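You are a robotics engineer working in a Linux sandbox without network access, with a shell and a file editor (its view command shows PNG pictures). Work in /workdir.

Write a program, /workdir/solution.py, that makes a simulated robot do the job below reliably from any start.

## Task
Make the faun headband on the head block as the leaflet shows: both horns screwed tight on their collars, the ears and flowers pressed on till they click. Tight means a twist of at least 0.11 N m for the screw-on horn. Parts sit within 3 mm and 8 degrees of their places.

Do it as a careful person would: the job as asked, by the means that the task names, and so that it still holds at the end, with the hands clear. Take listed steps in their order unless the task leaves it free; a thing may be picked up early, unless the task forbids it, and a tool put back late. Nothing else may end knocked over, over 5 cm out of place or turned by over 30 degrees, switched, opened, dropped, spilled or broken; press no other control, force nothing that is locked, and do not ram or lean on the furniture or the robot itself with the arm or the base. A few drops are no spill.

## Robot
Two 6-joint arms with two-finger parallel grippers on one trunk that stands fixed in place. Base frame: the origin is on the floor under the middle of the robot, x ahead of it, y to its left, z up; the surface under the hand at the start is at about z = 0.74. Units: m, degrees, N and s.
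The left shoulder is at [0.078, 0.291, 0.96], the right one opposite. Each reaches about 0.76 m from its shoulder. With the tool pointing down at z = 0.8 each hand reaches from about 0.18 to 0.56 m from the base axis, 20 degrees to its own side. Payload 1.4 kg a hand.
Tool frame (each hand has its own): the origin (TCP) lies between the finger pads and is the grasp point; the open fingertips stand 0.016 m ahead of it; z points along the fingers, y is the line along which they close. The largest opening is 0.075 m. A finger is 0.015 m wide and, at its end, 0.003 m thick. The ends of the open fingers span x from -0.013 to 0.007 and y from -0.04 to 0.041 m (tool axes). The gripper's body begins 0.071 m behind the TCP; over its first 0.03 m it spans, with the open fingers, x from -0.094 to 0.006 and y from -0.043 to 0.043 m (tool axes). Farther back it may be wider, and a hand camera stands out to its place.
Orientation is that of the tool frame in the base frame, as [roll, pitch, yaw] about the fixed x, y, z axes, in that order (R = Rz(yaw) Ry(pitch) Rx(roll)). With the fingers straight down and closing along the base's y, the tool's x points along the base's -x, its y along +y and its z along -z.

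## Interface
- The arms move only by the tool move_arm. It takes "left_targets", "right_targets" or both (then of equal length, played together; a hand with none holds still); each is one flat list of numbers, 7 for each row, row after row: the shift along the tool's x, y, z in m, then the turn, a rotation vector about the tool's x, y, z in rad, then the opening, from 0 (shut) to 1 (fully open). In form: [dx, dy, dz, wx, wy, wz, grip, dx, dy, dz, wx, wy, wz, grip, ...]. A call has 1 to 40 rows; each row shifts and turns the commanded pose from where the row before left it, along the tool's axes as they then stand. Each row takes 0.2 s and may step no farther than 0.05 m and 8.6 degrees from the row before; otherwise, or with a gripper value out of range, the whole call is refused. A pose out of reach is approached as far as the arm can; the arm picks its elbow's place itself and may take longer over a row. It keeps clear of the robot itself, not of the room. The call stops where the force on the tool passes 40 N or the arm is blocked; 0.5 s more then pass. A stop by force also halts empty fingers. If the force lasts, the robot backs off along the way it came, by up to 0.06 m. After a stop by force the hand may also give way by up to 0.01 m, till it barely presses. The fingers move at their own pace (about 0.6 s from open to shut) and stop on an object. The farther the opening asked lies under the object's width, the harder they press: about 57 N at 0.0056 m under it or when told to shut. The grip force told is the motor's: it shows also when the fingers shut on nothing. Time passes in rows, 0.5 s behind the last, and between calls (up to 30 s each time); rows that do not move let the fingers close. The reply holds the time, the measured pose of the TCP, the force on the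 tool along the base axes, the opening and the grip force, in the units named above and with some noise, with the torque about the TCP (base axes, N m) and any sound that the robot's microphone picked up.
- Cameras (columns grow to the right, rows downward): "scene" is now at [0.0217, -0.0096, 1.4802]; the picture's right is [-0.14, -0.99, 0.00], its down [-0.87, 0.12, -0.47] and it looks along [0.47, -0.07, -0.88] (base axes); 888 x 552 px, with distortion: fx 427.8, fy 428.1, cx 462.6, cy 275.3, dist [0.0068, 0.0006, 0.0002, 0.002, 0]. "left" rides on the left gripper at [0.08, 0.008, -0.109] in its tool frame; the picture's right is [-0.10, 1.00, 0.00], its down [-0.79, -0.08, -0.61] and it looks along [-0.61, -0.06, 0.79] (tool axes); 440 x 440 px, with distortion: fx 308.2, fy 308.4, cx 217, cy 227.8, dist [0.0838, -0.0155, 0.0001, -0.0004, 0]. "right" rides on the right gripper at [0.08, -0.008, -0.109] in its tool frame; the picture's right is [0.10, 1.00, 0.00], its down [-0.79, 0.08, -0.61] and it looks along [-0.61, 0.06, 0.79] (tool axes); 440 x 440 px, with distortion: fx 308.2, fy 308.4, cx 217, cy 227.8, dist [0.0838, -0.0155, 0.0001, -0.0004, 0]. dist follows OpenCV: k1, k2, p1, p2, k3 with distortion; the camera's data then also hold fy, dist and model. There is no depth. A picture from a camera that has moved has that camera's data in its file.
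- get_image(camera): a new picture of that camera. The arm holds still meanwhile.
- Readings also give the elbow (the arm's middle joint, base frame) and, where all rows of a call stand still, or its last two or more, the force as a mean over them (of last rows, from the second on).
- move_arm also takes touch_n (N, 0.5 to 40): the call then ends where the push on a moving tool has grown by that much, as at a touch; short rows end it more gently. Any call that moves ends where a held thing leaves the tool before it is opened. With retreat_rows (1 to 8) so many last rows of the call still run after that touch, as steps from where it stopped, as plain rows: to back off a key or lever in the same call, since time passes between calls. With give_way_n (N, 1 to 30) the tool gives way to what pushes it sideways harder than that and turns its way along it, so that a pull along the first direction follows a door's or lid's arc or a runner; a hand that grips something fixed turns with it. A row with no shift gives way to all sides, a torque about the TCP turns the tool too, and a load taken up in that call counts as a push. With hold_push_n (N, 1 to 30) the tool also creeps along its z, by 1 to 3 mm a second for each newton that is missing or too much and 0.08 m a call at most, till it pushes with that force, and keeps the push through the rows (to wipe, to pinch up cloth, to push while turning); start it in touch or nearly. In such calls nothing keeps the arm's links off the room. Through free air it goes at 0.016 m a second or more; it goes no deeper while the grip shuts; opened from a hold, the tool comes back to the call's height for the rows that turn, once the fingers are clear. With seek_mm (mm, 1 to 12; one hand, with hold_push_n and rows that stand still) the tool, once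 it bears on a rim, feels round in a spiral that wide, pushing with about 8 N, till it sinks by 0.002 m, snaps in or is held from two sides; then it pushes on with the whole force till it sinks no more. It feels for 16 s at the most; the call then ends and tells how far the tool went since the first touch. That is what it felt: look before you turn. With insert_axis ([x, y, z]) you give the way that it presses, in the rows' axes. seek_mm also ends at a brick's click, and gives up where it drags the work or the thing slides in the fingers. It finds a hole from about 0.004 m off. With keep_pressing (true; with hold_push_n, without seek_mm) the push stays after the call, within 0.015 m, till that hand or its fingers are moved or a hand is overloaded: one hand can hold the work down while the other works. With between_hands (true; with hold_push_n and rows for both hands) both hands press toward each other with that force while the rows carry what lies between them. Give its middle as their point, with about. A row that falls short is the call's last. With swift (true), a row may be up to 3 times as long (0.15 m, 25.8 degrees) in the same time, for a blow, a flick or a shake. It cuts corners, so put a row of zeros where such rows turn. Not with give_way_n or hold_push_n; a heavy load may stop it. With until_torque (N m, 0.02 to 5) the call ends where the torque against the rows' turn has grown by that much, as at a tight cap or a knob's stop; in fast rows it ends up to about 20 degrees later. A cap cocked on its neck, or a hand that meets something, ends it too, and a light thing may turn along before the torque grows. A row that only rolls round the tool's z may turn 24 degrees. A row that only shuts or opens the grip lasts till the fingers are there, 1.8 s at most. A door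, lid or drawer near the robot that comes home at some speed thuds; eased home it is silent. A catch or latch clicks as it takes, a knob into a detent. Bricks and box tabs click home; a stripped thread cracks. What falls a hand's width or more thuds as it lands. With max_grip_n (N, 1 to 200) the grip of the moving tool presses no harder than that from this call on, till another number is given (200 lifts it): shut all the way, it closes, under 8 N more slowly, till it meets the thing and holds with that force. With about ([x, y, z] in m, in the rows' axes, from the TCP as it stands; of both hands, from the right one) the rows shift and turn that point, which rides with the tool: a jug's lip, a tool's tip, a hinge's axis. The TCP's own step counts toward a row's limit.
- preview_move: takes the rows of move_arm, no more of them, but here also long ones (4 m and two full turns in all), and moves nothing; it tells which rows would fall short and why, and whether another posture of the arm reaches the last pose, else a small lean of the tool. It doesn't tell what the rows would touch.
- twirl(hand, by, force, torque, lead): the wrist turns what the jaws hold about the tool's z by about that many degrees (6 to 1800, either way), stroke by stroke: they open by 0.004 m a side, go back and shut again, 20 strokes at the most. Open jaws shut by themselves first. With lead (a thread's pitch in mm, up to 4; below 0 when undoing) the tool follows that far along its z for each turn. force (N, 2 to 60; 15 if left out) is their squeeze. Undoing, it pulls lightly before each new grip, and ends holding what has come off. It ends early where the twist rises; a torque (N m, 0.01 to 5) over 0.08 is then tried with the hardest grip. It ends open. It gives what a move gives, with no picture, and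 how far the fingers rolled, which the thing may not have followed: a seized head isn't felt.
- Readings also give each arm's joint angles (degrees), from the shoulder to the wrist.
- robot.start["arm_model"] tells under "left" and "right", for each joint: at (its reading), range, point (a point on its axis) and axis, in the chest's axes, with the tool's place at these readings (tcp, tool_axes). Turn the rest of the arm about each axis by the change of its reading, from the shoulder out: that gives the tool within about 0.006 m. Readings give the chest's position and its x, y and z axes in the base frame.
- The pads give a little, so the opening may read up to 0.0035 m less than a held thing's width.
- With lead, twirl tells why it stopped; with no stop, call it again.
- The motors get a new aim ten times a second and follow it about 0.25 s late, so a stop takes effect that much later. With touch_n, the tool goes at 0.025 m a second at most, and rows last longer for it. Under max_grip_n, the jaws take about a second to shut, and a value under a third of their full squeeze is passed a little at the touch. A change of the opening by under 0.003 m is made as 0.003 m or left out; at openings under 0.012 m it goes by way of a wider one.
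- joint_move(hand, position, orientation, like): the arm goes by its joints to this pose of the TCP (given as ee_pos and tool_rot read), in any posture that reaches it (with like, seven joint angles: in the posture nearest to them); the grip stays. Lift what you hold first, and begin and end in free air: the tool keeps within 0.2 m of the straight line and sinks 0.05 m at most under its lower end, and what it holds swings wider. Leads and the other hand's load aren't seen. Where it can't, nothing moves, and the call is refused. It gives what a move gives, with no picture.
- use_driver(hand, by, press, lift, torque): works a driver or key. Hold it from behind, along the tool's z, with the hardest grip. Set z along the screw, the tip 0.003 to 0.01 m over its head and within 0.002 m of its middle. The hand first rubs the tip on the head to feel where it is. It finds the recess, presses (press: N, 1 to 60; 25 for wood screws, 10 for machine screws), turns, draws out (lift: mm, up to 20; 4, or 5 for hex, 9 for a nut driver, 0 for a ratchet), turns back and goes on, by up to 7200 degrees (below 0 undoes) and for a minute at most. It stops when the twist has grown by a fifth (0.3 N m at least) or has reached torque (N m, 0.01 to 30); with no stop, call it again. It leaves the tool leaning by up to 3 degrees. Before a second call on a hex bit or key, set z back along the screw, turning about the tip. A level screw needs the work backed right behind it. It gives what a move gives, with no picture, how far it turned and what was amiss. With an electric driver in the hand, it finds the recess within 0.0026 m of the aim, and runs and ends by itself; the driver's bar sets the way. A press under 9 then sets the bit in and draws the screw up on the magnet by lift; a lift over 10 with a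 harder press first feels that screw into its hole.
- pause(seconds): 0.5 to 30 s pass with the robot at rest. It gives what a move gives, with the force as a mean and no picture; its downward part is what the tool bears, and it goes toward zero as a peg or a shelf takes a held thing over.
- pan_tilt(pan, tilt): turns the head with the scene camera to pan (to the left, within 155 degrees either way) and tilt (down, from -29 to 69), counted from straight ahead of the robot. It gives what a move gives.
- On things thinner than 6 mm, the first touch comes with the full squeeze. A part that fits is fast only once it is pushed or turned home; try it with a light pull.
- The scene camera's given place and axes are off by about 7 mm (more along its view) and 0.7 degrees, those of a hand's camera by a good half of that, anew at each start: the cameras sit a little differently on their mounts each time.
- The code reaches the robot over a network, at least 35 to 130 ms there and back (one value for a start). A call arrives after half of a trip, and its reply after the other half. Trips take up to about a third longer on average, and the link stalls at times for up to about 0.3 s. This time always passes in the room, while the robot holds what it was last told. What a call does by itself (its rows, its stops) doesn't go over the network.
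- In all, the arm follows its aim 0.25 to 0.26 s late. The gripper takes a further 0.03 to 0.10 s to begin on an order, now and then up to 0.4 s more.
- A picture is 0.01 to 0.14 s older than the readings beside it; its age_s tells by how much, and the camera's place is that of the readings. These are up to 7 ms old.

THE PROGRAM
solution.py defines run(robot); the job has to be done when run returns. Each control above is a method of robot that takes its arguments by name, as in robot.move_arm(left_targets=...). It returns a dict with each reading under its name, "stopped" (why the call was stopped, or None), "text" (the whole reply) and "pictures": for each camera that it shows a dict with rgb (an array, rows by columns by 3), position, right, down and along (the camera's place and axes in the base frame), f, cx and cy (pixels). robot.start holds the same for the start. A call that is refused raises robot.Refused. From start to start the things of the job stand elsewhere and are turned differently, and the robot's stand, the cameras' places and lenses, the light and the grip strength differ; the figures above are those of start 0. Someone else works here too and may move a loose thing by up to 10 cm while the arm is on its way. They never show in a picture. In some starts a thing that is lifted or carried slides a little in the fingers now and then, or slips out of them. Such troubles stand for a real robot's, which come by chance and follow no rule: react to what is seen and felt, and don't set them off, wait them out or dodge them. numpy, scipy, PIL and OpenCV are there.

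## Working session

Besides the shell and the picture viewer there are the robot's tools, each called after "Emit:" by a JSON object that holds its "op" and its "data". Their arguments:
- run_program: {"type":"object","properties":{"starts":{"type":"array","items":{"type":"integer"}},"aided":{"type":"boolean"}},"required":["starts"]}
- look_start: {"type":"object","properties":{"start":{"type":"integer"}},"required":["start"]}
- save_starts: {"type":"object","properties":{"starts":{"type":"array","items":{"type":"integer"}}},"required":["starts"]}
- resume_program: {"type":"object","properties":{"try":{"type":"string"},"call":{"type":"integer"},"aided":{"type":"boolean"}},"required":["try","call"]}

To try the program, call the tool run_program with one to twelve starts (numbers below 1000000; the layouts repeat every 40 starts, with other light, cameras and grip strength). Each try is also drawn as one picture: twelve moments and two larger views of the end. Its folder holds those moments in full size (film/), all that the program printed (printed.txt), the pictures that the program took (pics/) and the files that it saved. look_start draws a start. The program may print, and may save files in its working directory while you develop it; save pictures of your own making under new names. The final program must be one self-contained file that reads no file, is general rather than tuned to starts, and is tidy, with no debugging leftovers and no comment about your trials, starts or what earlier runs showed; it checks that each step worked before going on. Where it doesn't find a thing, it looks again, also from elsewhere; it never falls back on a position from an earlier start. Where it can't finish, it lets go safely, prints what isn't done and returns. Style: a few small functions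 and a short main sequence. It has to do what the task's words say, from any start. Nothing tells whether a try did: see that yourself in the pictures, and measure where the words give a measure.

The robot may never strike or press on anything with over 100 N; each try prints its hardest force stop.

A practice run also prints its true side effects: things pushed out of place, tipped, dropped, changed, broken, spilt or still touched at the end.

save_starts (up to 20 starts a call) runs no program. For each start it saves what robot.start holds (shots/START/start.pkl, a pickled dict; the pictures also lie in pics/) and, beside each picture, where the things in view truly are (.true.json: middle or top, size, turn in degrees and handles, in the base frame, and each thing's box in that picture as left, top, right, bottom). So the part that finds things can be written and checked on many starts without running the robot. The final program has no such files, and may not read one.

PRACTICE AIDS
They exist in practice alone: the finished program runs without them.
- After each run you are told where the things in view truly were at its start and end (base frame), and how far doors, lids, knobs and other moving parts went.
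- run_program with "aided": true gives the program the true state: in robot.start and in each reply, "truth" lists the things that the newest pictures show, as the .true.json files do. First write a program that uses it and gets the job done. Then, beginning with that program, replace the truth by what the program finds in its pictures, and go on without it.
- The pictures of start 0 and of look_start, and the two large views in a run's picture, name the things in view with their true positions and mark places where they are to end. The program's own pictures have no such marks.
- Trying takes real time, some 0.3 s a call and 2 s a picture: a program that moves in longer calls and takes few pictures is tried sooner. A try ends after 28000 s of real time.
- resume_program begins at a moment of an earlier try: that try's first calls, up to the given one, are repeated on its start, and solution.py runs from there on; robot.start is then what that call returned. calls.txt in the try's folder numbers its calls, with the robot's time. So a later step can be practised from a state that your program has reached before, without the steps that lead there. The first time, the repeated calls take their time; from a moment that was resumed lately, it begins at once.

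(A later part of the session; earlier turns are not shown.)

```bash
cd /workdir && cat src/12_make.py src/13_run.py
```

```text
# ---------------------------------------------------------------- handling the parts

LIGHT_GRIP, FIRM_GRIP, TURNING_GAP = 10, 22, 48
TIGHT = 0.2  # N m


class Maker(Bench):
    def pinch(self, arm, part, tool, width, force):
        self.go(arm, part.pose @ tool @ shift(-BACK * Z), width + SPARE)
        if not self.look(arm.camera).shows(part) and part.parent is self.board:
            raise Trouble('it is not where it was')
        arm.line(part.pose @ tool @ shift(-3 * Z))
        self.look(arm.camera)
        arm.settle(part.pose @ tool, PAD, (1, 1, 0.7), 2, 5)
        arm.fingers(0, force)
        if not max(width - 7, 1) < arm.opening < width + 5:
            self.let_go(arm, width)
            raise Trouble('the fingers missed it')

    def grab(self, part):
        """Takes a part from the table or from the other hand."""
        (arm, tool, width), giver = Planner(self, part).first_grasp(), part.parent
        self.pinch(arm, part, tool, width, part.kind.squeeze)
        part.ride_on(arm)
        part.state = shift(-Y * apply(part.state @ tool, PAD)) @ part.state
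        part.loosen(3, 1)
        if giver is arm.other:
            self.let_go(giver)
            arm.line(arm.pose @ shift(-BACK * Z))
            self.park(giver)
        else:
            arm.line(shift(LIFT * Z) @ arm.pose)
        self.check_hold(arm, part)

    def let_go(self, arm, width=None):
        arm.fingers((width or arm.opening + 1.5) + SPARE)
        arm.line(arm.pose @ shift(-BACK * Z))

    def check_hold(self, arm, part):
        if arm.opening < 1:
            raise Trouble('it slipped out of the fingers')
        part.slide()
        self.look(arm.camera)

    def carry(self, arm, part):
        """Takes a held part to its seat, or to where it is gripped anew."""
        try:
            *_, end, where = Planner(self, part).plan(keep=True)[0]
        except Trouble:
            end, where = Planner(self, part).refuge(), 'table'
        if where == 'seat':
            self.set_on(arm, part, end)
        elif where == 'table':
            self.set_down(arm, part, end)
        else:
            self.go(arm, end @ inverse(part.state))
            self.check_hold(arm, part)
            self.peer(part.centre, [arm.camera.pose[:3, 3]], subject=part, busy=[arm.q])
            self.grab(part)

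    def set_down(self, arm, part, place):
        self.go(arm, shift(LIFT * Z) @ place @ inverse(part.state))
        self.check_hold(arm, part)
        arm.line(shift(-Z) @ place @ inverse(part.state), 0.15)
        part.ride_on(self.board)
        part.loosen(6, 2)
        part.tried.append(arm.pose)
        self.let_go(arm)

    def set_on(self, arm, part, seat):
        arm.heard = ''
        self.lower(arm, part, seat)
        if part.shape is HORN:
            self.first_turn(arm, part)
        elif part.kind.top and part.kind.turns:
            self.press(arm, part, 10 * Z)
        part.done = arm.clicked
        part.ride_on(part.host)
        self.let_go(arm)
        part.done |= self.is_home(part) and not part.kind.proud

    def lower(self, arm, part, seat):
        """Lowers the held part onto its pin while the other hand watches."""
        def above(rise):
            return part.host.pose @ shift(rise * Z) @ seat @ inverse(part.state)
        self.go(arm, above(part.stem + 15))
        self.check_hold(arm, part)
        tip = apply(part.host.pose @ seat, CROWN + 25 * Z if part is self.band else part.stem * Z)
        later = posture(arm.base, np.array([above(0), above(0) @ shift(-BACK * Z)]))
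        self.peer(tip, [arm.camera.pose[:3, 3]], subject=part, busy=[arm.q, *later])
        for _ in range(4):
            arm.line(above(part.stem + 4), 0.15)
            for _ in range(3):
                self.look_with_both()
                before = arm.q
                if arm.settle(above(part.stem + 2), part.state[:3, 3]) and before is arm.q:
                    break
            arm.line(above(part.kind.proud - 1), 0.08)
            self.jostle()
            part.loosen(2, 1)
            self.look_with_both()
            if part.on_pin:
                return
        raise Trouble('it does not go onto its pin')

    def press(self, arm, part, point):
        """Pushes harder and harder, toward the band's feet so that it stays upright, till there is a click."""
        at = apply(self.band.offset @ part.seat, point)
        way = self.head.pose[:3, :3] @ unit(at.clip((-8, -70, 0), (8, 70, 0)) - at)
        for force in (14, 22, 30, 34):
            if not arm.clicked:
                arm.push(apply(inverse(arm.pose) @ part.pose, point), force * way)

    def poke(self, part):
        """Presses a part home with the shut fingertips."""
        arm, tool, _ = Planner(self, part, part.kind.unhindered(touches(part.kind.top * Z))).touch()
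        arm.heard = ''
        self.go(arm, part.pose @ shift(10 * Z) @ tool @ shift(-15 * Z), 0)
        self.look(arm.camera)
        arm.line(part.pose @ shift(3 * Z) @ tool)
        self.look(arm.camera)
        arm.settle(part.pose @ shift(2 * Z) @ tool, PAD, 1, 3, 5)
        arm.line(part.pose @ shift(-1.5 * Z) @ tool, 0.08)
        self.press(arm, part, part.kind.top * Z)
        part.done = arm.clicked
        arm.line(part.pose @ shift(10 * Z) @ tool @ shift(-15 * Z))
        part.done |= self.is_home(part)
        if not part.done:
            raise Trouble('it does not click')

    def upright(self, horn):
        """A horn's seat as it is when the band stands straight."""
        return self.band.pose @ turn(Y, -np.degrees(to_twist(self.band.offset)[1])) @ horn.seat

    def first_turn(self, arm, horn):
        """Starts the thread, so that the horn stays on when the fingers open."""
        self.park(arm.other)
        swings = np.array([turn(horn.pose[:3, 2], -degrees, horn.pose[:3, 3]) @ arm.pose for degrees in range(5, 91, 5)])
        free = np.minimum.accumulate(self.within_reach(arm, swings, self.space(arm, horn), 3))
        if free[0]:
            arm.follow(posture(arm.base, swings[free]), 0.6, -2 * Z)

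    def within_reach(self, arm, tools, space, slack):
        """At which tool poses there is room for the hand to open and to draw back."""
        there, back = posture(arm.base, np.array([tools, tools @ shift(-BACK * Z)]))
        gaps = np.minimum(space.clearance(arm, there, TURNING_GAP), space.clearance(arm, back, TURNING_GAP))
        return (arm.slack(there) > slack) & (arm.slack(back) > 0) & (gaps > 3)

    def arc(self, horn):
        """The arm and the tool poses, in the seat's frame, of the longest swing round a horn."""
        space, arcs = self.space(horn, *self.arms), []
        for arm, tilt in itertools.product(self.arms, (78, 84, 90)):
            tools = np.array([shift(19 * Z) @ downward(yaw, tilt) @ shift(-PAD) for yaw in range(130, -131, -5)])
            free = self.within_reach(arm, self.upright(horn) @ tools, space, 7)
            arcs += [(arm, tools[run[free[run]]]) for run in np.split(np.arange(len(tools)), np.flatnonzero(~free))]
        arm, tools = max(arcs, key=lambda arc: len(arc[1]))
        if len(tools) < 6:
            raise Trouble('there is no room to turn it')
        return arm, tools

    def straddle(self, arm, horn, tool):
        self.go(arm, self.band.pose @ horn.seat @ tool @ shift(-BACK * Z), TURNING_GAP)
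        self.look(arm.camera)
        arm.line(self.band.pose @ horn.seat @ tool)
        self.look(arm.camera)

    def stroke(self, arm, horn, tools, testing):
        """Swings round a horn with a light grip, after a firm try if `testing`. Tells whether the twist stopped the hand."""
        arm.settle(self.band.pose @ horn.seat @ tools[0], PAD, 1.2, 2, 3)
        arm.fingers(0, FIRM_GRIP if testing else LIGHT_GRIP)
        if abs(arm.opening - 30) > 6:
            self.let_go(arm, TURNING_GAP - SPARE)
            self.is_home(horn)
            raise Trouble('the fingers missed it')
        path, stopped = posture(arm.base, self.upright(horn) @ tools), True
        with suppress(Trouble):
            if testing:
                arm.follow(path[1:4], 0.15, -3 * Z, until_torque=TIGHT)
            stopped = False
            arm.follow(path[4 if testing else 1:], 0.8, -3 * Z, max_grip_n=LIGHT_GRIP)
        arm.fingers(TURNING_GAP)
        arm.follow(path[np.linalg.norm(path - arm.q, axis=1).argmin()::-1])
        horn.loosen(0.3, (0.2, 0.2, 1))
        self.jostle()
        self.look(arm.camera)
        return stopped

    def screw(self, horn):
        """Turns a horn down its thread, a millimetre a turn, till the twist stops the hand twice in a row."""
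        (arm, tools), stops = self.arc(horn), 0
        self.straddle(arm, horn, tools[0])
        horn.shape = SPINNING_HORN
        for left in np.arange(max(horn.offset[2, 3], 0), -3.5, -5 * (len(tools) - 1) / 360):
            stops = stops + 1 if self.stroke(arm, horn, tools, left < 0.5) else 0
            if stops == 2:
                break
        arm.line(arm.pose @ shift(-BACK * Z))
        horn.shape = HORN
        horn.put(self.band, self.band.pose @ horn.seat, (0.5, 0.5, 10), (0.3, 0.3, 2))
        horn.done = self.is_home(horn)
        if not horn.done:
            raise Trouble('it does not get tight')

    def is_home(self, part):
        """Looks how a part sits, now that the hand is off it; in doubt, from other sides too."""
        part.loosen(2, 1.5)
        self.jostle()
        views = self.look_with_both()
        while len(views) < 4 and not (part.on_pin and any(view.shows(part) for view in views)):
            views.append(self.peer(part.centre, [view.eye for view in views], subject=part))
        if not part.done and not any(view.shows(part) for view in views):
            part.found = 0
        return bool(part.found and part.on_pin and part.offset[2, 3] < 2.5)

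    def straighten(self):
        """Sets the band upright in its rests, by a horn."""
        band = self.band
        for horn in [part for part in self.parts if part.shape is HORN] * 3:
            self.peer(band.centre, [self.peer(band.centre, subject=band).eye], subject=band)
            if np.linalg.norm(apply(band.offset, CROWN) - CROWN) < 2.5:
                return
            try:
                arm, tool, width = Planner(self, horn).touch()
                self.pinch(arm, horn, tool, width, LIGHT_GRIP)
                target = self.upright(horn) @ horn.offset @ tool
                arm.line(target, 0.1)
                arm.settle(target, PAD, tries=4)
                band.state = band.seat
                band.loosen((0.5, 3, 1), 0.5, np.zeros(3))
                self.let_go(arm)
            except Trouble:
                self.recover()
        raise Trouble('the headband does not stand straight')

    def advance(self, part):
        """Does the next thing that a part needs."""
        if not part.found:
            self.search(part)
        elif part.parent in self.arms:
            self.carry(part.parent, part)
        elif part.on_pin and part.kind.proud:
            (self.poke if part.kind.top else self.screw)(part)
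        else:
            if part.parent is self.board:
                self.inspect(part)
            self.grab(part)

    def recover(self):
        """Draws the hands out of tight places and notes what they have lost."""
        for arm in self.arms:
            part = self.held(arm)
            if part and arm.opening < 1:
                part.ride_on(self.board)
                part.found, part = 0, None
            with suppress(Trouble):
                if part:
                    arm.line(shift(LIFT * Z) @ arm.pose)
                elif self.space(arm).clearance(arm, arm.q[None], arm.opening)[0] < 8:
                    self.let_go(arm)
        self.jostle()

    def fit_on(self, part):
        setbacks = 0
        for _ in range(40):
            if part.done:
                return
            try:
                self.advance(part)
            except Trouble as trouble:
                print(f'{part.name}: {trouble}')
                part.tried += [arm.pose for arm in self.arms]
                self.recover()
                setbacks += 1
                if setbacks > 8:
                    break
        raise Trouble(f'the {part.name} could not be fitted')

    def clear_away(self):
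        """Sets down what the hands still hold and takes them out of the way."""
        for arm in self.arms:
            with suppress(Trouble):
                if part := self.held(arm):
                    self.set_down(arm, part, Planner(self, part).refuge())
                self.park(arm)


def run(robot):
    maker = Maker(robot)
    try:
        maker.survey()
        for part in maker.parts:
            maker.fit_on(part)
        maker.straighten()
        print('The faun headband is made.')
    except Trouble as trouble:
        print(f'Not finished: {trouble}. Still to fit:', ', '.join(part.name for part in maker.parts if not part.done) or 'nothing')
    maker.clear_away()
```

```bash
cd /workdir && cat src/07_arm.py src/10_bench.py
```

```text
# ---------------------------------------------------------------- one arm

FULL_OPENING, PAD, PALM = 75.0, np.array([0.5, 0, 7.0]), np.array([-11, 0, -96.0])
STIFFNESS = 1000 * np.array([68, 68, 68, 9, 9, 9.0])
# How far a joint lags its command: friction, friction under load, sag under load, constant.
LAG = np.radians([(0.42, 0.33, 0.3, 0.52, 0.55, 0.62), (0, 0.62, 0.62, 0.3, 0.3, 0), [0] * 6, [0] * 6]).T
# How far a joint may be off its reading: constant, two waves, flex under load, two kinds of play, local rest.
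SKEW = np.radians(np.outer([2.2, 1.5, 1.5, 0.6, 0.2, 0.1, 0.13], np.ones(6)))
USUAL = np.radians([0, 35, 90, 30, 0, 0])
JOINT_SETS = np.array(list(itertools.product((0, 1), repeat=6)))


class Arm(Frame):
    """An arm as a frame at its tool. Joint angles are true ones; only `read` and `aim` are the motors'."""

    def __init__(self, robot, belief, side):
        self.robot, self.name, self.sign = robot, side, 1 if side == 'left' else -1
        joints = robot.start['arm_model'][side]['point']
        self.base = 1000 * (np.r_[joints[0][:2], joints[1][2]] + robot.start['chest position'])
        super().__init__(belief, None, np.zeros(SKEW.shape), np.diag(SKEW.ravel() ** 2))
        self.other, self.heading, self.grip, self.heard = None, np.zeros(6), 1.0, ''
        self.lag_weight, self.lag_sum = np.tile(np.eye(4), (6, 1, 1)), LAG.copy()
        self.read = self.angles(robot.start)
        self.take_readings(robot.start)
        self.aim, self.aim_known = chain(self.base, self.read)[0], False
        self.camera = Camera(belief, self, inverse(self.aim) @ camera_pose(robot.start['pictures'][side]), spread(0.3, 3), side)

    def angles(self, reply):
        """The joint readings, refined by the finer reading of the tool's position."""
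        flip = -self.sign
        q = np.radians(np.delete(reply[self.name + '_joint angles'], 2) - (0, 0, 0, 0, 90, 0)) * (flip, 1, 1, 1, flip, flip)
        at = chain(self.base, q)[0][:3, 3]
        J = jacobian(self.base, q, at)[3:]
        return q + J.T @ np.linalg.solve(J @ J.T + 150 ** 2 * np.eye(3), 1000 * np.array(reply[self.name + '_ee_pos']) - at)

    def take_readings(self, reply):
        before, self.read = self.read, self.angles(reply)
        travel = np.degrees(self.read - before)
        self.heading = np.clip(self.heading + travel * 8, -1, 1)
        self.opening = 1000 * max(reply[self.name + '_width'], 0)
        self.shape = hand_shape(round(self.opening * 4) / 4)
        kept = np.ones(SKEW.shape)
        kept[-1] = np.exp(-np.linalg.norm(travel) / 25)
        self.state = self.state * kept
        slope = np.eye(kept.size, len(self.belief.cov), self.span.start) * kept.reshape(-1, 1)
        self.belief.restate(self.span, slope, np.diag((SKEW ** 2 * (1 - kept ** 2)).ravel()))
        self.terms = self.skew_terms(self.read, self.heading)
        self.correct(self.state, np.zeros(SKEW.size))

    def skew_terms(self, read, heading):
        loads, away = load(self.base, read), read - USUAL
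        borne = np.tanh(loads / 0.1)
        return np.array([np.ones(6), np.sin(away), np.cos(away) - 1, loads, borne, heading * (1 - abs(borne)), np.ones(6)])

    def correct(self, state, step):
        self.state = state + step.reshape(SKEW.shape)
        self.q = self.read + (self.state * self.terms).sum(0)
        self.tool, self.joints, _ = chain(self.base, self.q)

    @property
    def pose(self):
        return self.tool

    @property
    def clicked(self):
        return 'snap' in self.heard or 'click' in self.heard

    def slope(self):
        J = np.kron(np.eye(2), self.tool[:3, :3].T) @ jacobian(self.base, self.q, self.tool[:3, 3])
        slope = np.zeros((6, len(self.belief.cov)))
        slope[:, self.span] = (J[:, None] * self.terms).reshape(6, -1)
        return slope

    def links(self, q):
        across, joints = spin(2, q[0])[:, 1], chain(self.base, q)[1]
        return [(shape, pose(np.c_[np.cross(across, unit(b - a)), across, unit(b - a)], a))
                for shape, a, b in zip(LINKS, joints[1:], joints[2:])]

    def solids(self, postures):
        return [solid for q in postures for solid in [(self.shape, chain(self.base, q)[0]), *self.links(q)]]

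    def lag_terms(self, read, heading):
        loads = load(self.base, read)
        return np.array([heading, heading * abs(loads), loads, np.ones(6)]).T

    def command(self, q, heading=np.zeros(6), effort=0):
        """The aim that takes joints which move in these directions to q, and has them exert these torques there."""
        read = q
        for _ in range(3):
            read = q - (self.state * self.skew_terms(read, np.where(heading, heading, self.heading))).sum(0)
        lag = np.linalg.solve(self.lag_weight, self.lag_sum[..., None])[..., 0]
        return read + (lag * self.lag_terms(read, heading)).sum(1) + effort / STIFFNESS

    def effort(self, q, point, force):
        """The joint torques for a force at a point of the tool."""
        return jacobian(self.base, q, apply(chain(self.base, q)[0], point))[3:].T @ force

    def call(self, control, **arguments):
        reply = control(**arguments)
        self.heard += ' '.join(line for line in reply['text'].lower().splitlines() if line.startswith('heard'))
        for arm in (self, self.other):
            arm.take_readings(reply)
        return reply

    def take_aim(self):
        """Makes the commanded pose known again, by commanding the present one."""
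        self.aim = chain(self.base, self.read)[0]
        self.aim_known = False
        with suppress(self.robot.Refused):
            self.call(self.robot.joint_move, hand=self.name, position=(self.aim[:3, 3] / 1000).tolist(),
                      orientation=Rotation.from_matrix(self.aim[:3, :3]).as_euler('xyz', degrees=True).tolist())
            self.aim_known = True

    def send(self, aims, **options):
        rows = []
        for aim in aims:
            last = posture(self.base, self.aim)
            jump = to_twist(inverse(self.aim) @ chain(self.base, aim)[0])
            count = int(max(np.linalg.norm(jump[:3]) / 0.14, np.linalg.norm(jump[3:]) / 45)) + 1
            for T in chain(self.base, np.linspace(last, aim, count + 1)[1:])[0]:
                step, self.aim = to_twist(inverse(self.aim) @ T), T
                rows.append([*step[3:] / 1000, *step[:3], self.grip])
        for k in range(0, len(rows), 40):
            reply = self.call(self.robot.move_arm, **{self.name + '_targets': np.ravel(rows[k:k + 40]).tolist()}, **options)
            if reply['stopped']:
                self.take_aim()
                raise Trouble(f"the {self.name} arm was stopped: {reply['stopped']}")
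            if 'out of reach' in reply['text']:
                return self.take_aim()

    def follow(self, path, pace=1.0, force=np.zeros(3), **options):
        """Moves through these postures with soft start and stop, leading each joint by its friction."""
        path = np.vstack([self.q, path])
        tools = chain(self.base, path)[0]
        jumps = [to_twist(inverse(a) @ b) for a, b in zip(tools, tools[1:])]
        done = np.cumsum([0] + [max(np.linalg.norm(j[:3]) / 0.12, np.linalg.norm(j[3:]) / 35, 1e-6) / pace for j in jumps])
        speed = np.convolve(np.ones(int(done[-1]) + 1), np.ones(3))
        marks = np.r_[0, np.cumsum(speed)] * done[-1] / speed.sum()
        steps = np.array([np.interp(marks, done, joint) for joint in path.T]).T
        headings = np.tanh(np.degrees(np.diff(steps, axis=0)) / 0.03)
        aims = [self.command(q, heading, self.effort(q, PAD, force)) for q, heading in zip(steps[1:], headings)]
        self.send([*aims, aims[-1], self.command(path[-1])], **options)
        moved = (abs(headings[-1]) > 0.95) & (np.degrees(abs(path[-1] - path[0])) > 1.5) & (not force.any())
        terms = self.lag_terms(self.read, headings[-1]) * moved[:, None]
        self.lag_weight += terms[:, :, None] * terms[:, None]
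        self.lag_sum += terms * np.clip(aims[-1] - self.read, -0.035, 0.035)[:, None]

    def line(self, target, pace=0.3, **options):
        """Moves the tool straight to a pose."""
        way = to_twist(inverse(self.pose) @ target)
        path = posture(self.base, np.array([self.pose @ from_twist(way * share) for share in np.linspace(0.2, 1, 5)]))
        if self.slack(path).min() < -8:
            raise Trouble(f'the {self.name} arm cannot reach that far')
        self.follow(path, pace, **options)

    def reading(self, q):
        """Roughly what the motors read in a posture."""
        return q - self.state[0] - self.state[1] * np.sin(q - USUAL) - self.state[2] * (np.cos(q - USUAL) - 1)

    def slack(self, q):
        """Degrees left to the nearest joint limit; below zero the posture is out of reach."""
        read = self.reading(q)
        return np.degrees(np.minimum(read - LIMITS[:, 0], LIMITS[:, 1] - read).min(-1))

    def spine(self, q):
        """Points along the arm, from its foot to the middle of the hand, where the robot itself takes them to be."""
        tools, joints, _ = chain(self.base, self.reading(q))
        limbs = [np.linspace(joints[:, k], joints[:, k + 1], 6, axis=1) for k in (1, 2)]
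        return np.concatenate([joints[:, :1] - 50 * Z, *limbs, joints[:, 4:], apply(tools, [PALM])], 1)

    def room(self, q, opening):
        """How far the robot takes the hand to be from its stand and from its own upper arm."""
        balls = apply(chain(self.base, self.reading(q))[0], hand_balls(opening))
        far = np.linalg.norm(balls - balls.clip(STAND.points[0], STAND.points[-1]), axis=-1)
        bulky = HAND_BALLS[:, 4] == 0
        far[:, bulky] = np.minimum(far[:, bulky], distances(balls[:, bulky], self.spine(q)[:, :7]).min(-1) - 42)
        return (far - HAND_BALLS[:, 3]).min(-1)

    def settle(self, target, point=(0, 0, 0), mm=(0.6, 0.6, 1.2), degrees=1.2, tries=10):
        """Nudges as few joints as possible against their friction till a point of the tool is in its place."""
        scale, extra = 1 / np.sqrt(np.diag(spread(degrees, mm))), np.zeros((3, 6))
        for _ in range(tries):
            at = apply(self.pose, point)
            miss = scale * np.r_[to_twist(target @ inverse(self.pose))[:3], apply(target, point) - at]
            if abs(miss).max() < 1:
                return True
            J = scale[:, None] * jacobian(self.base, self.q, at) * JOINT_SETS[:, None]
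            moves = np.linalg.solve(J.mT @ J + 300 * np.eye(6), J.mT @ miss[:, None])
            left = (((J @ moves)[..., 0] - miss) ** 2).sum(1) + (J ** 2).sum((1, 2)) * np.radians(0.1) ** 2
            move, before = moves[1:][left[1:].argmin(), :, 0], self.q
            heading = np.sign(move).astype(int)
            push = self.command(before + move, heading) + heading * extra[heading, range(6)]
            self.send([push] * 3 + [self.command(before + move)])
            short = (move - (self.q - before)) * heading
            extra[heading, range(6)] += np.where(short > 0.7 * abs(move), np.radians(0.2), 0.3 * short)
        return False

    def push(self, point, force, rows=6):
        """Builds up a force at a point of the tool through the joints' springs, holds it and lets go again."""
        effort, q = self.effort(self.q, point, force), self.q
        self.send([self.command(q, effort=effort * share) for share in [*np.linspace(0, 1, rows + 1)[1:], 1]])
        q = np.linspace(q, self.q - 0.12 * effort / STIFFNESS, 4)
        self.send([self.command(q[k], effort=effort * (3 - k) / 3) for k in (1, 2, 3)])

    def fingers(self, opening, force=40):
        before, self.grip = self.grip, float(np.clip(opening / FULL_OPENING, 0, 1))
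        if self.grip != before:
            self.call(self.robot.move_arm, **{self.name + '_targets': [0.0] * 6 + [self.grip]}, max_grip_n=force)


# ---------------------------------------------------------------- looking and getting about

GAZES = np.array([downward(yaw, tilt, roll) for yaw in range(-120, 121, 15) for tilt in range(-30, 61, 15)
                  for roll in (-35, 0, 35)])


class Bench:
    """Both arms, the cameras and all that is known of the things in front of them."""

    def __init__(self, robot):
        self.robot, self.belief = robot, Belief()
        self.arms = [Arm(robot, self.belief, side) for side in ('left', 'right')]
        self.arms[0].other, self.arms[1].other = self.arms[::-1]
        self.scene = Camera(self.belief, None, np.eye(4), spread(0.6, 7), 'scene')
        self.board = Frame(self.belief, None, shift((430, 0, 749)), spread(0, 0), BOARD)
        self.head = Frame(self.belief, self.board, np.eye(4), spread((0.05, 0.05, 0.3), (0.3, 0.3, 0.1)), HEAD)
        self.leaflet = Frame(self.belief, self.board, shift(500 * X), spread(0, 0), LEAFLET)
        self.parts = kit(self.head)
        self.band = self.parts[0]

    def solids(self, *without):
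        things = [self.board, self.head, self.leaflet, *self.arms, *(part for part in self.parts if part.found)]
        links = [link for arm in self.arms if arm not in without for link in arm.links(arm.q)]
        fixed = [(STAND, np.eye(4)), (NEIGHBOURS, self.board.pose)]
        return [(thing.shape, thing.pose) for thing in things if thing not in without] + links + fixed

    def space(self, *without):
        return Space(self.board.pose, self.solids(*without))

    def held(self, arm):
        return next((part for part in self.parts if part.parent is arm), None)

    def idle(self):
        return [arm for arm in self.arms if not self.held(arm)]

    def go(self, arm, target, opening=None):
        """Takes the tool to a pose by a clear way, with the other arm parked unless it holds something."""
        if arm.other in self.idle():
            self.park(arm.other)
        if not arm.aim_known:
            arm.take_aim()
        part = self.held(arm)
        carried = apply(part.state, part.shape.skin[::len(part.shape.skin) // 150 + 1]) if part else np.zeros((0, 3))
        space = self.space(arm, part)
        if opening is not None and space.clearance(arm, arm.q[None], opening)[0] > 5:
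            arm.fingers(opening)
        arm.follow(space.route(arm, posture(arm.base, target), carried), 0.7 if part else 1.0)
        if np.linalg.norm((arm.pose - target)[:3, 3]) > 25:
            raise Trouble(f'the {arm.name} arm fell short')
        if opening is not None:
            arm.fingers(opening)

    def park(self, arm):
        goal = np.radians([55 * arm.sign, 0, 90, 75, 0, 0])
        if abs(goal - arm.q).max() > 0.1:
            arm.follow(self.space(arm).route(arm, goal, np.zeros((0, 3))))

    def picture(self, camera):
        return self.robot.get_image(camera=camera.name)['pictures'][camera.name]

    def look(self, camera):
        return self.study(View(self.picture(camera), camera))

    def look_with_both(self):
        return [self.look(arm.camera) for arm in self.arms]

    def study(self, view):
        """Fits all that a picture shows. The view's `shares` tell how well each thing was met."""
        view.balance(self.solids())
        near = [part for part in self.parts if part.found and (view.camera is self.scene or np.linalg.norm(part.centre - view.eye) < 400)]
        for thing in [self.head, self.board, *sorted(near, key=lambda part: part.parent is self.board)]:
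            if thing.parent is self.board and thing is not self.head:
                thing.loosen(1, 0.3)
                self.bed(thing)
            share = view.fit(thing, self.solids(thing), 0.75 if thing.parent in self.arms else 0.5)
            if thing.parent in self.arms and share is not None and share < 0.75:
                thing.slide(1.5)
                share = view.fit(thing, self.solids(thing))
            if share is not None:
                view.shares[thing] = share
        return view

    def jostle(self):
        """Allows for the head block having given way to a touch, and the band within the play of its rests."""
        self.head.loosen((0.03, 0.03, 0.4), (0.3, 0.3, 0.02), np.zeros(3))
        if self.band.parent is self.head:
            self.band.loosen((0.4, 1.5, 0.5), (0.4, 0.4, 0.3), np.zeros(3))
            for k, play in ((0, 0.015), (2, 0.01), (3, 0.7), (4, 1.5), (5, 0.8)):
                self.belief.measure(self.band.slope_from(self.head)[k], -to_twist(self.band.offset)[k], play)

    def bed(self, part):
        """Uses the fact that a part lying about touches the board or the table."""
        points = apply(part.state, part.shape.skin)
        heights = points[:, 2] + BOARD_THICK * (abs(points[:, :2]) > BOARD_HALF).any(1)
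        k, up = heights.argmin(), part.state[2, :3]
        slope = np.r_[np.cross(part.shape.skin[k], up), up] @ part.slope_from(self.board)
        if abs(heights[k]) < 3:
            self.belief.measure(slope, -heights[k], 0.6)

    def viewpoint(self, arm, target, known=(), distance=(190, 240, 300, 370, 450), subject=None, busy=()):
        """The cheapest tool pose with a free sight of a point, from another side than the `known` eyes.

        It leaves room for the other arm to take the `busy` postures.
        """
        tools = np.concatenate([shift(target) @ GAZES @ shift(-apply(arm.camera.state, (0, -0.2 * far, far))) for far in distance])
        q = posture(arm.base, tools)
        tools, q = tools[arm.slack(q) > 8], q[arm.slack(q) > 8]
        for other in busy:
            roomy = distances(arm.spine(q), arm.other.spine(other[None])).min((1, 2)) > 175
            tools, q = tools[roomy], q[roomy]
        rays = apply(tools, arm.camera.state[:3, 3]) - target
        cost = np.linalg.norm(rays, axis=1) / 40 + np.linalg.norm(q - arm.q, axis=1)
        cost -= 6 * unit(rays)[:, 2] * (target[2] < self.board.pose[2, 3] + 50)
        for eye in known:
            cost += 10 * (unit(rays) @ unit(eye - target)) ** 4
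        space = Space(self.board.pose, self.solids(*self.idle()) + arm.other.solids(busy))
        solids = self.solids(*self.idle(), subject)
        for k in np.argsort(cost):
            eye, sight = target + rays[k], np.r_[np.eye(3), -np.eye(3)] * 6 - rays[k]
            if space.clearance(arm, q[k:k + 1], FULL_OPENING, enough=25)[0] >= 25:
                first = np.min([shape.hit(apply(inverse(T), eye), sight @ T[:3, :3])[0] for shape, T in solids], axis=0)
                if (first > 0.93).sum() >= 5:
                    return cost[k], tools[k]
        return NEVER, None

    def peer(self, target, known=(), arms=None, **options):
        """Looks at a point with the hand that suits best, or with the head if no hand has a free sight."""
        choices = [(*self.viewpoint(arm, target, known, **options), arm) for arm in arms or self.idle()]
        cost, tool, arm = min(choices, key=lambda choice: choice[0])
        if cost == NEVER:
            return self.look(self.scene)
        with suppress(Trouble):
            self.go(arm, tool, FULL_OPENING)
        return self.look(arm.camera)

    def find_board(self):
        """Finds the head block, and with it the board, in the head camera's picture."""
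        for tilt in (56, 48, 64):
            self.robot.pan_tilt(pan=0, tilt=tilt)
            picture = self.picture(self.scene)
            self.scene.state = camera_pose(picture)
            view, height, shifts = View(picture, self.scene), TABLE + BOARD_THICK + 90, lattice((60, 60, 0), 3)
            ahead, finds = (abs(view.plane(height)[..., :2] - (450, 0)) < 300).all(-1), []
            for pixel in view.blobs(['head'], ahead, 50, 4):
                at = view.at_height(pixel, height) - 90 * Z
                scores = view.match(HEAD, [shift(at)], shifts, np.zeros_like(ahead))[0]
                finds.append(Find(scores.max(), None, shift(at + shifts[scores.argmax()])))
            for find in best(finds, 4):
                self.board.put(None, find.pose, (0.1, 0.1, 1.5), (8, 8, 2))
                view.balance(self.solids())
                if all((view.fit(thing, self.solids(thing)) or 0) >= 0.5 for thing in (self.head, self.board)):
                    return view
        raise Trouble('the head block is not in sight')

    def find_leaflet(self, view):
        """Finds the leaflet behind the board. If it is not made out, it counts as standing right at the board's edge."""
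        def fit_from(at, least=NEVER):
            self.leaflet.put(self.board, self.board.pose @ shift(at) @ turn(Y, 27), (0.1, 1, 2.5), (8, 8, 0.5))
            return view.fit(self.leaflet, self.solids(self.leaflet), least) or 0
        if fit_from(max(lattice((30, 60, 0), 15) + (200, 0, -BOARD_THICK), key=fit_from), 0.5) < 0.5:
            fit_from((165, 0, -BOARD_THICK))

    def find_parts(self, view):
        """Searches a picture for the parts whose places are not known: first the band, which may hide others."""
        for parts in ([self.band], self.parts):
            views, finds = [view.keep(self.solids())], []
            for kind in dict.fromkeys(part.kind for part in parts if not part.found):
                rough = [best(guesses(views, kind, at, 0.7 * kind.shape.radius + 5), 2) for at in leads(views[0], self.board.pose, kind)]
                finds += [refine(views, self.board.pose, find) for find in best(sum(rough, []), 8)]
            self.adopt([find._replace(score=find.score - 0.2 * find.kind.blunders_near(find.pose)) for find in finds])

    def adopt(self, finds):
        """Gives the best finds to the parts that are missing, one to a place. Twins get the seats on their sides."""
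        for score, kind, T in best(finds, len(finds)):
            part = next((part for part in self.parts if part.kind is kind and not part.found), None)
            rivals = [other for other in self.parts if other.found and other.overlaps(kind.shape, T)]
            if part and score > max([CONVINCING, *(other.found for other in rivals)]):
                for other in rivals:
                    other.found = 0
                part.found, part.shape, part.down = score, kind.shape, -T[2, :3]
                part.put(self.board, T, 3, 2.5)
        for a, b in itertools.combinations([part for part in self.parts if part.found and part.parent is self.board], 2):
            if a.kind is b.kind and (a.centre - b.centre)[1] * a.seat[1, 3] < 0:
                a.seat, b.seat = b.seat, a.seat

    def inspect(self, part):
        """Finds out from two sides where a loose part lies, and whether it is not rather one that looks alike."""
        at, views = part.centre, []
        for _ in range(2):
            views.append(self.peer(at, [view.eye for view in views], subject=part).keep(self.solids(part)))
        kinds = dict.fromkeys(other.kind for other in self.parts if not other.done and other.kind.resembles(part.kind))
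        rough = [find for kind in kinds for find in guesses(views, kind, ground(self.board.pose, at), 15 + kind.shape.radius / 5)]
        find, = best([refine(views, self.board.pose, find) for find in [Find(0, part.kind, part.pose), *rough]], 1)
        part.found = 0
        self.adopt([find])
        if not part.found:
            part.kind.blunders.append(at)
            raise Trouble('it is not where it was')

    def search(self, part):
        """Looks for a part with the head, then with the hands, behind the head block first."""
        for arm in self.arms:
            self.park(arm)
        view = self.look(self.scene)
        for other in self.parts:
            if other.parent is self.board and view.denies(other):
                other.found = 0
        self.find_parts(view)
        for x, y in ((130, 0), (60, 130), (60, -130), (-150, 0), (100, 330), (100, -330), (-120, 300), (-120, -300)):
            if not part.found:
                self.find_parts(self.peer(apply(self.board.pose, (x, y, 15)), distance=(300, 370)))
        if not part.found:
            raise Trouble('it is nowhere to be seen')

    def calibrate(self, arm):
        """Learns where the camera sits on the hand, then how far the joints are off, from views of the board."""
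        for opening in (15, FULL_OPENING):
            arm.fingers(opening)
            View(self.picture(arm.camera), arm.camera).fit(arm, [])
        eyes = []
        for x, y, distance in ((0, 0, 400), (0, 60, 360), (0, 0, 300), (-60, 300, 300), (60, 220, 300), (0, 40, 260), (0, 0, 260)):
            target = apply(self.board.pose, (x, y * arm.sign, 170 if y < 100 else 30))
            eyes.append(self.peer(target, eyes[-2:], [arm], distance=[distance]).eye)

    def survey(self):
        for arm in self.arms:
            arm.take_aim()
            arm.follow([np.r_[arm.q[0], np.radians([0, 90, 75]), arm.q[4:]]])
            self.park(arm)
        view = self.find_board()
        self.find_leaflet(view)
        self.find_parts(view)
        for arm in self.arms:
            self.calibrate(arm)
        nouns = [part.noun for part in self.parts]
        self.parts.sort(key=lambda part: (nouns.index(part.noun), -part.seat[1, 3]))
```

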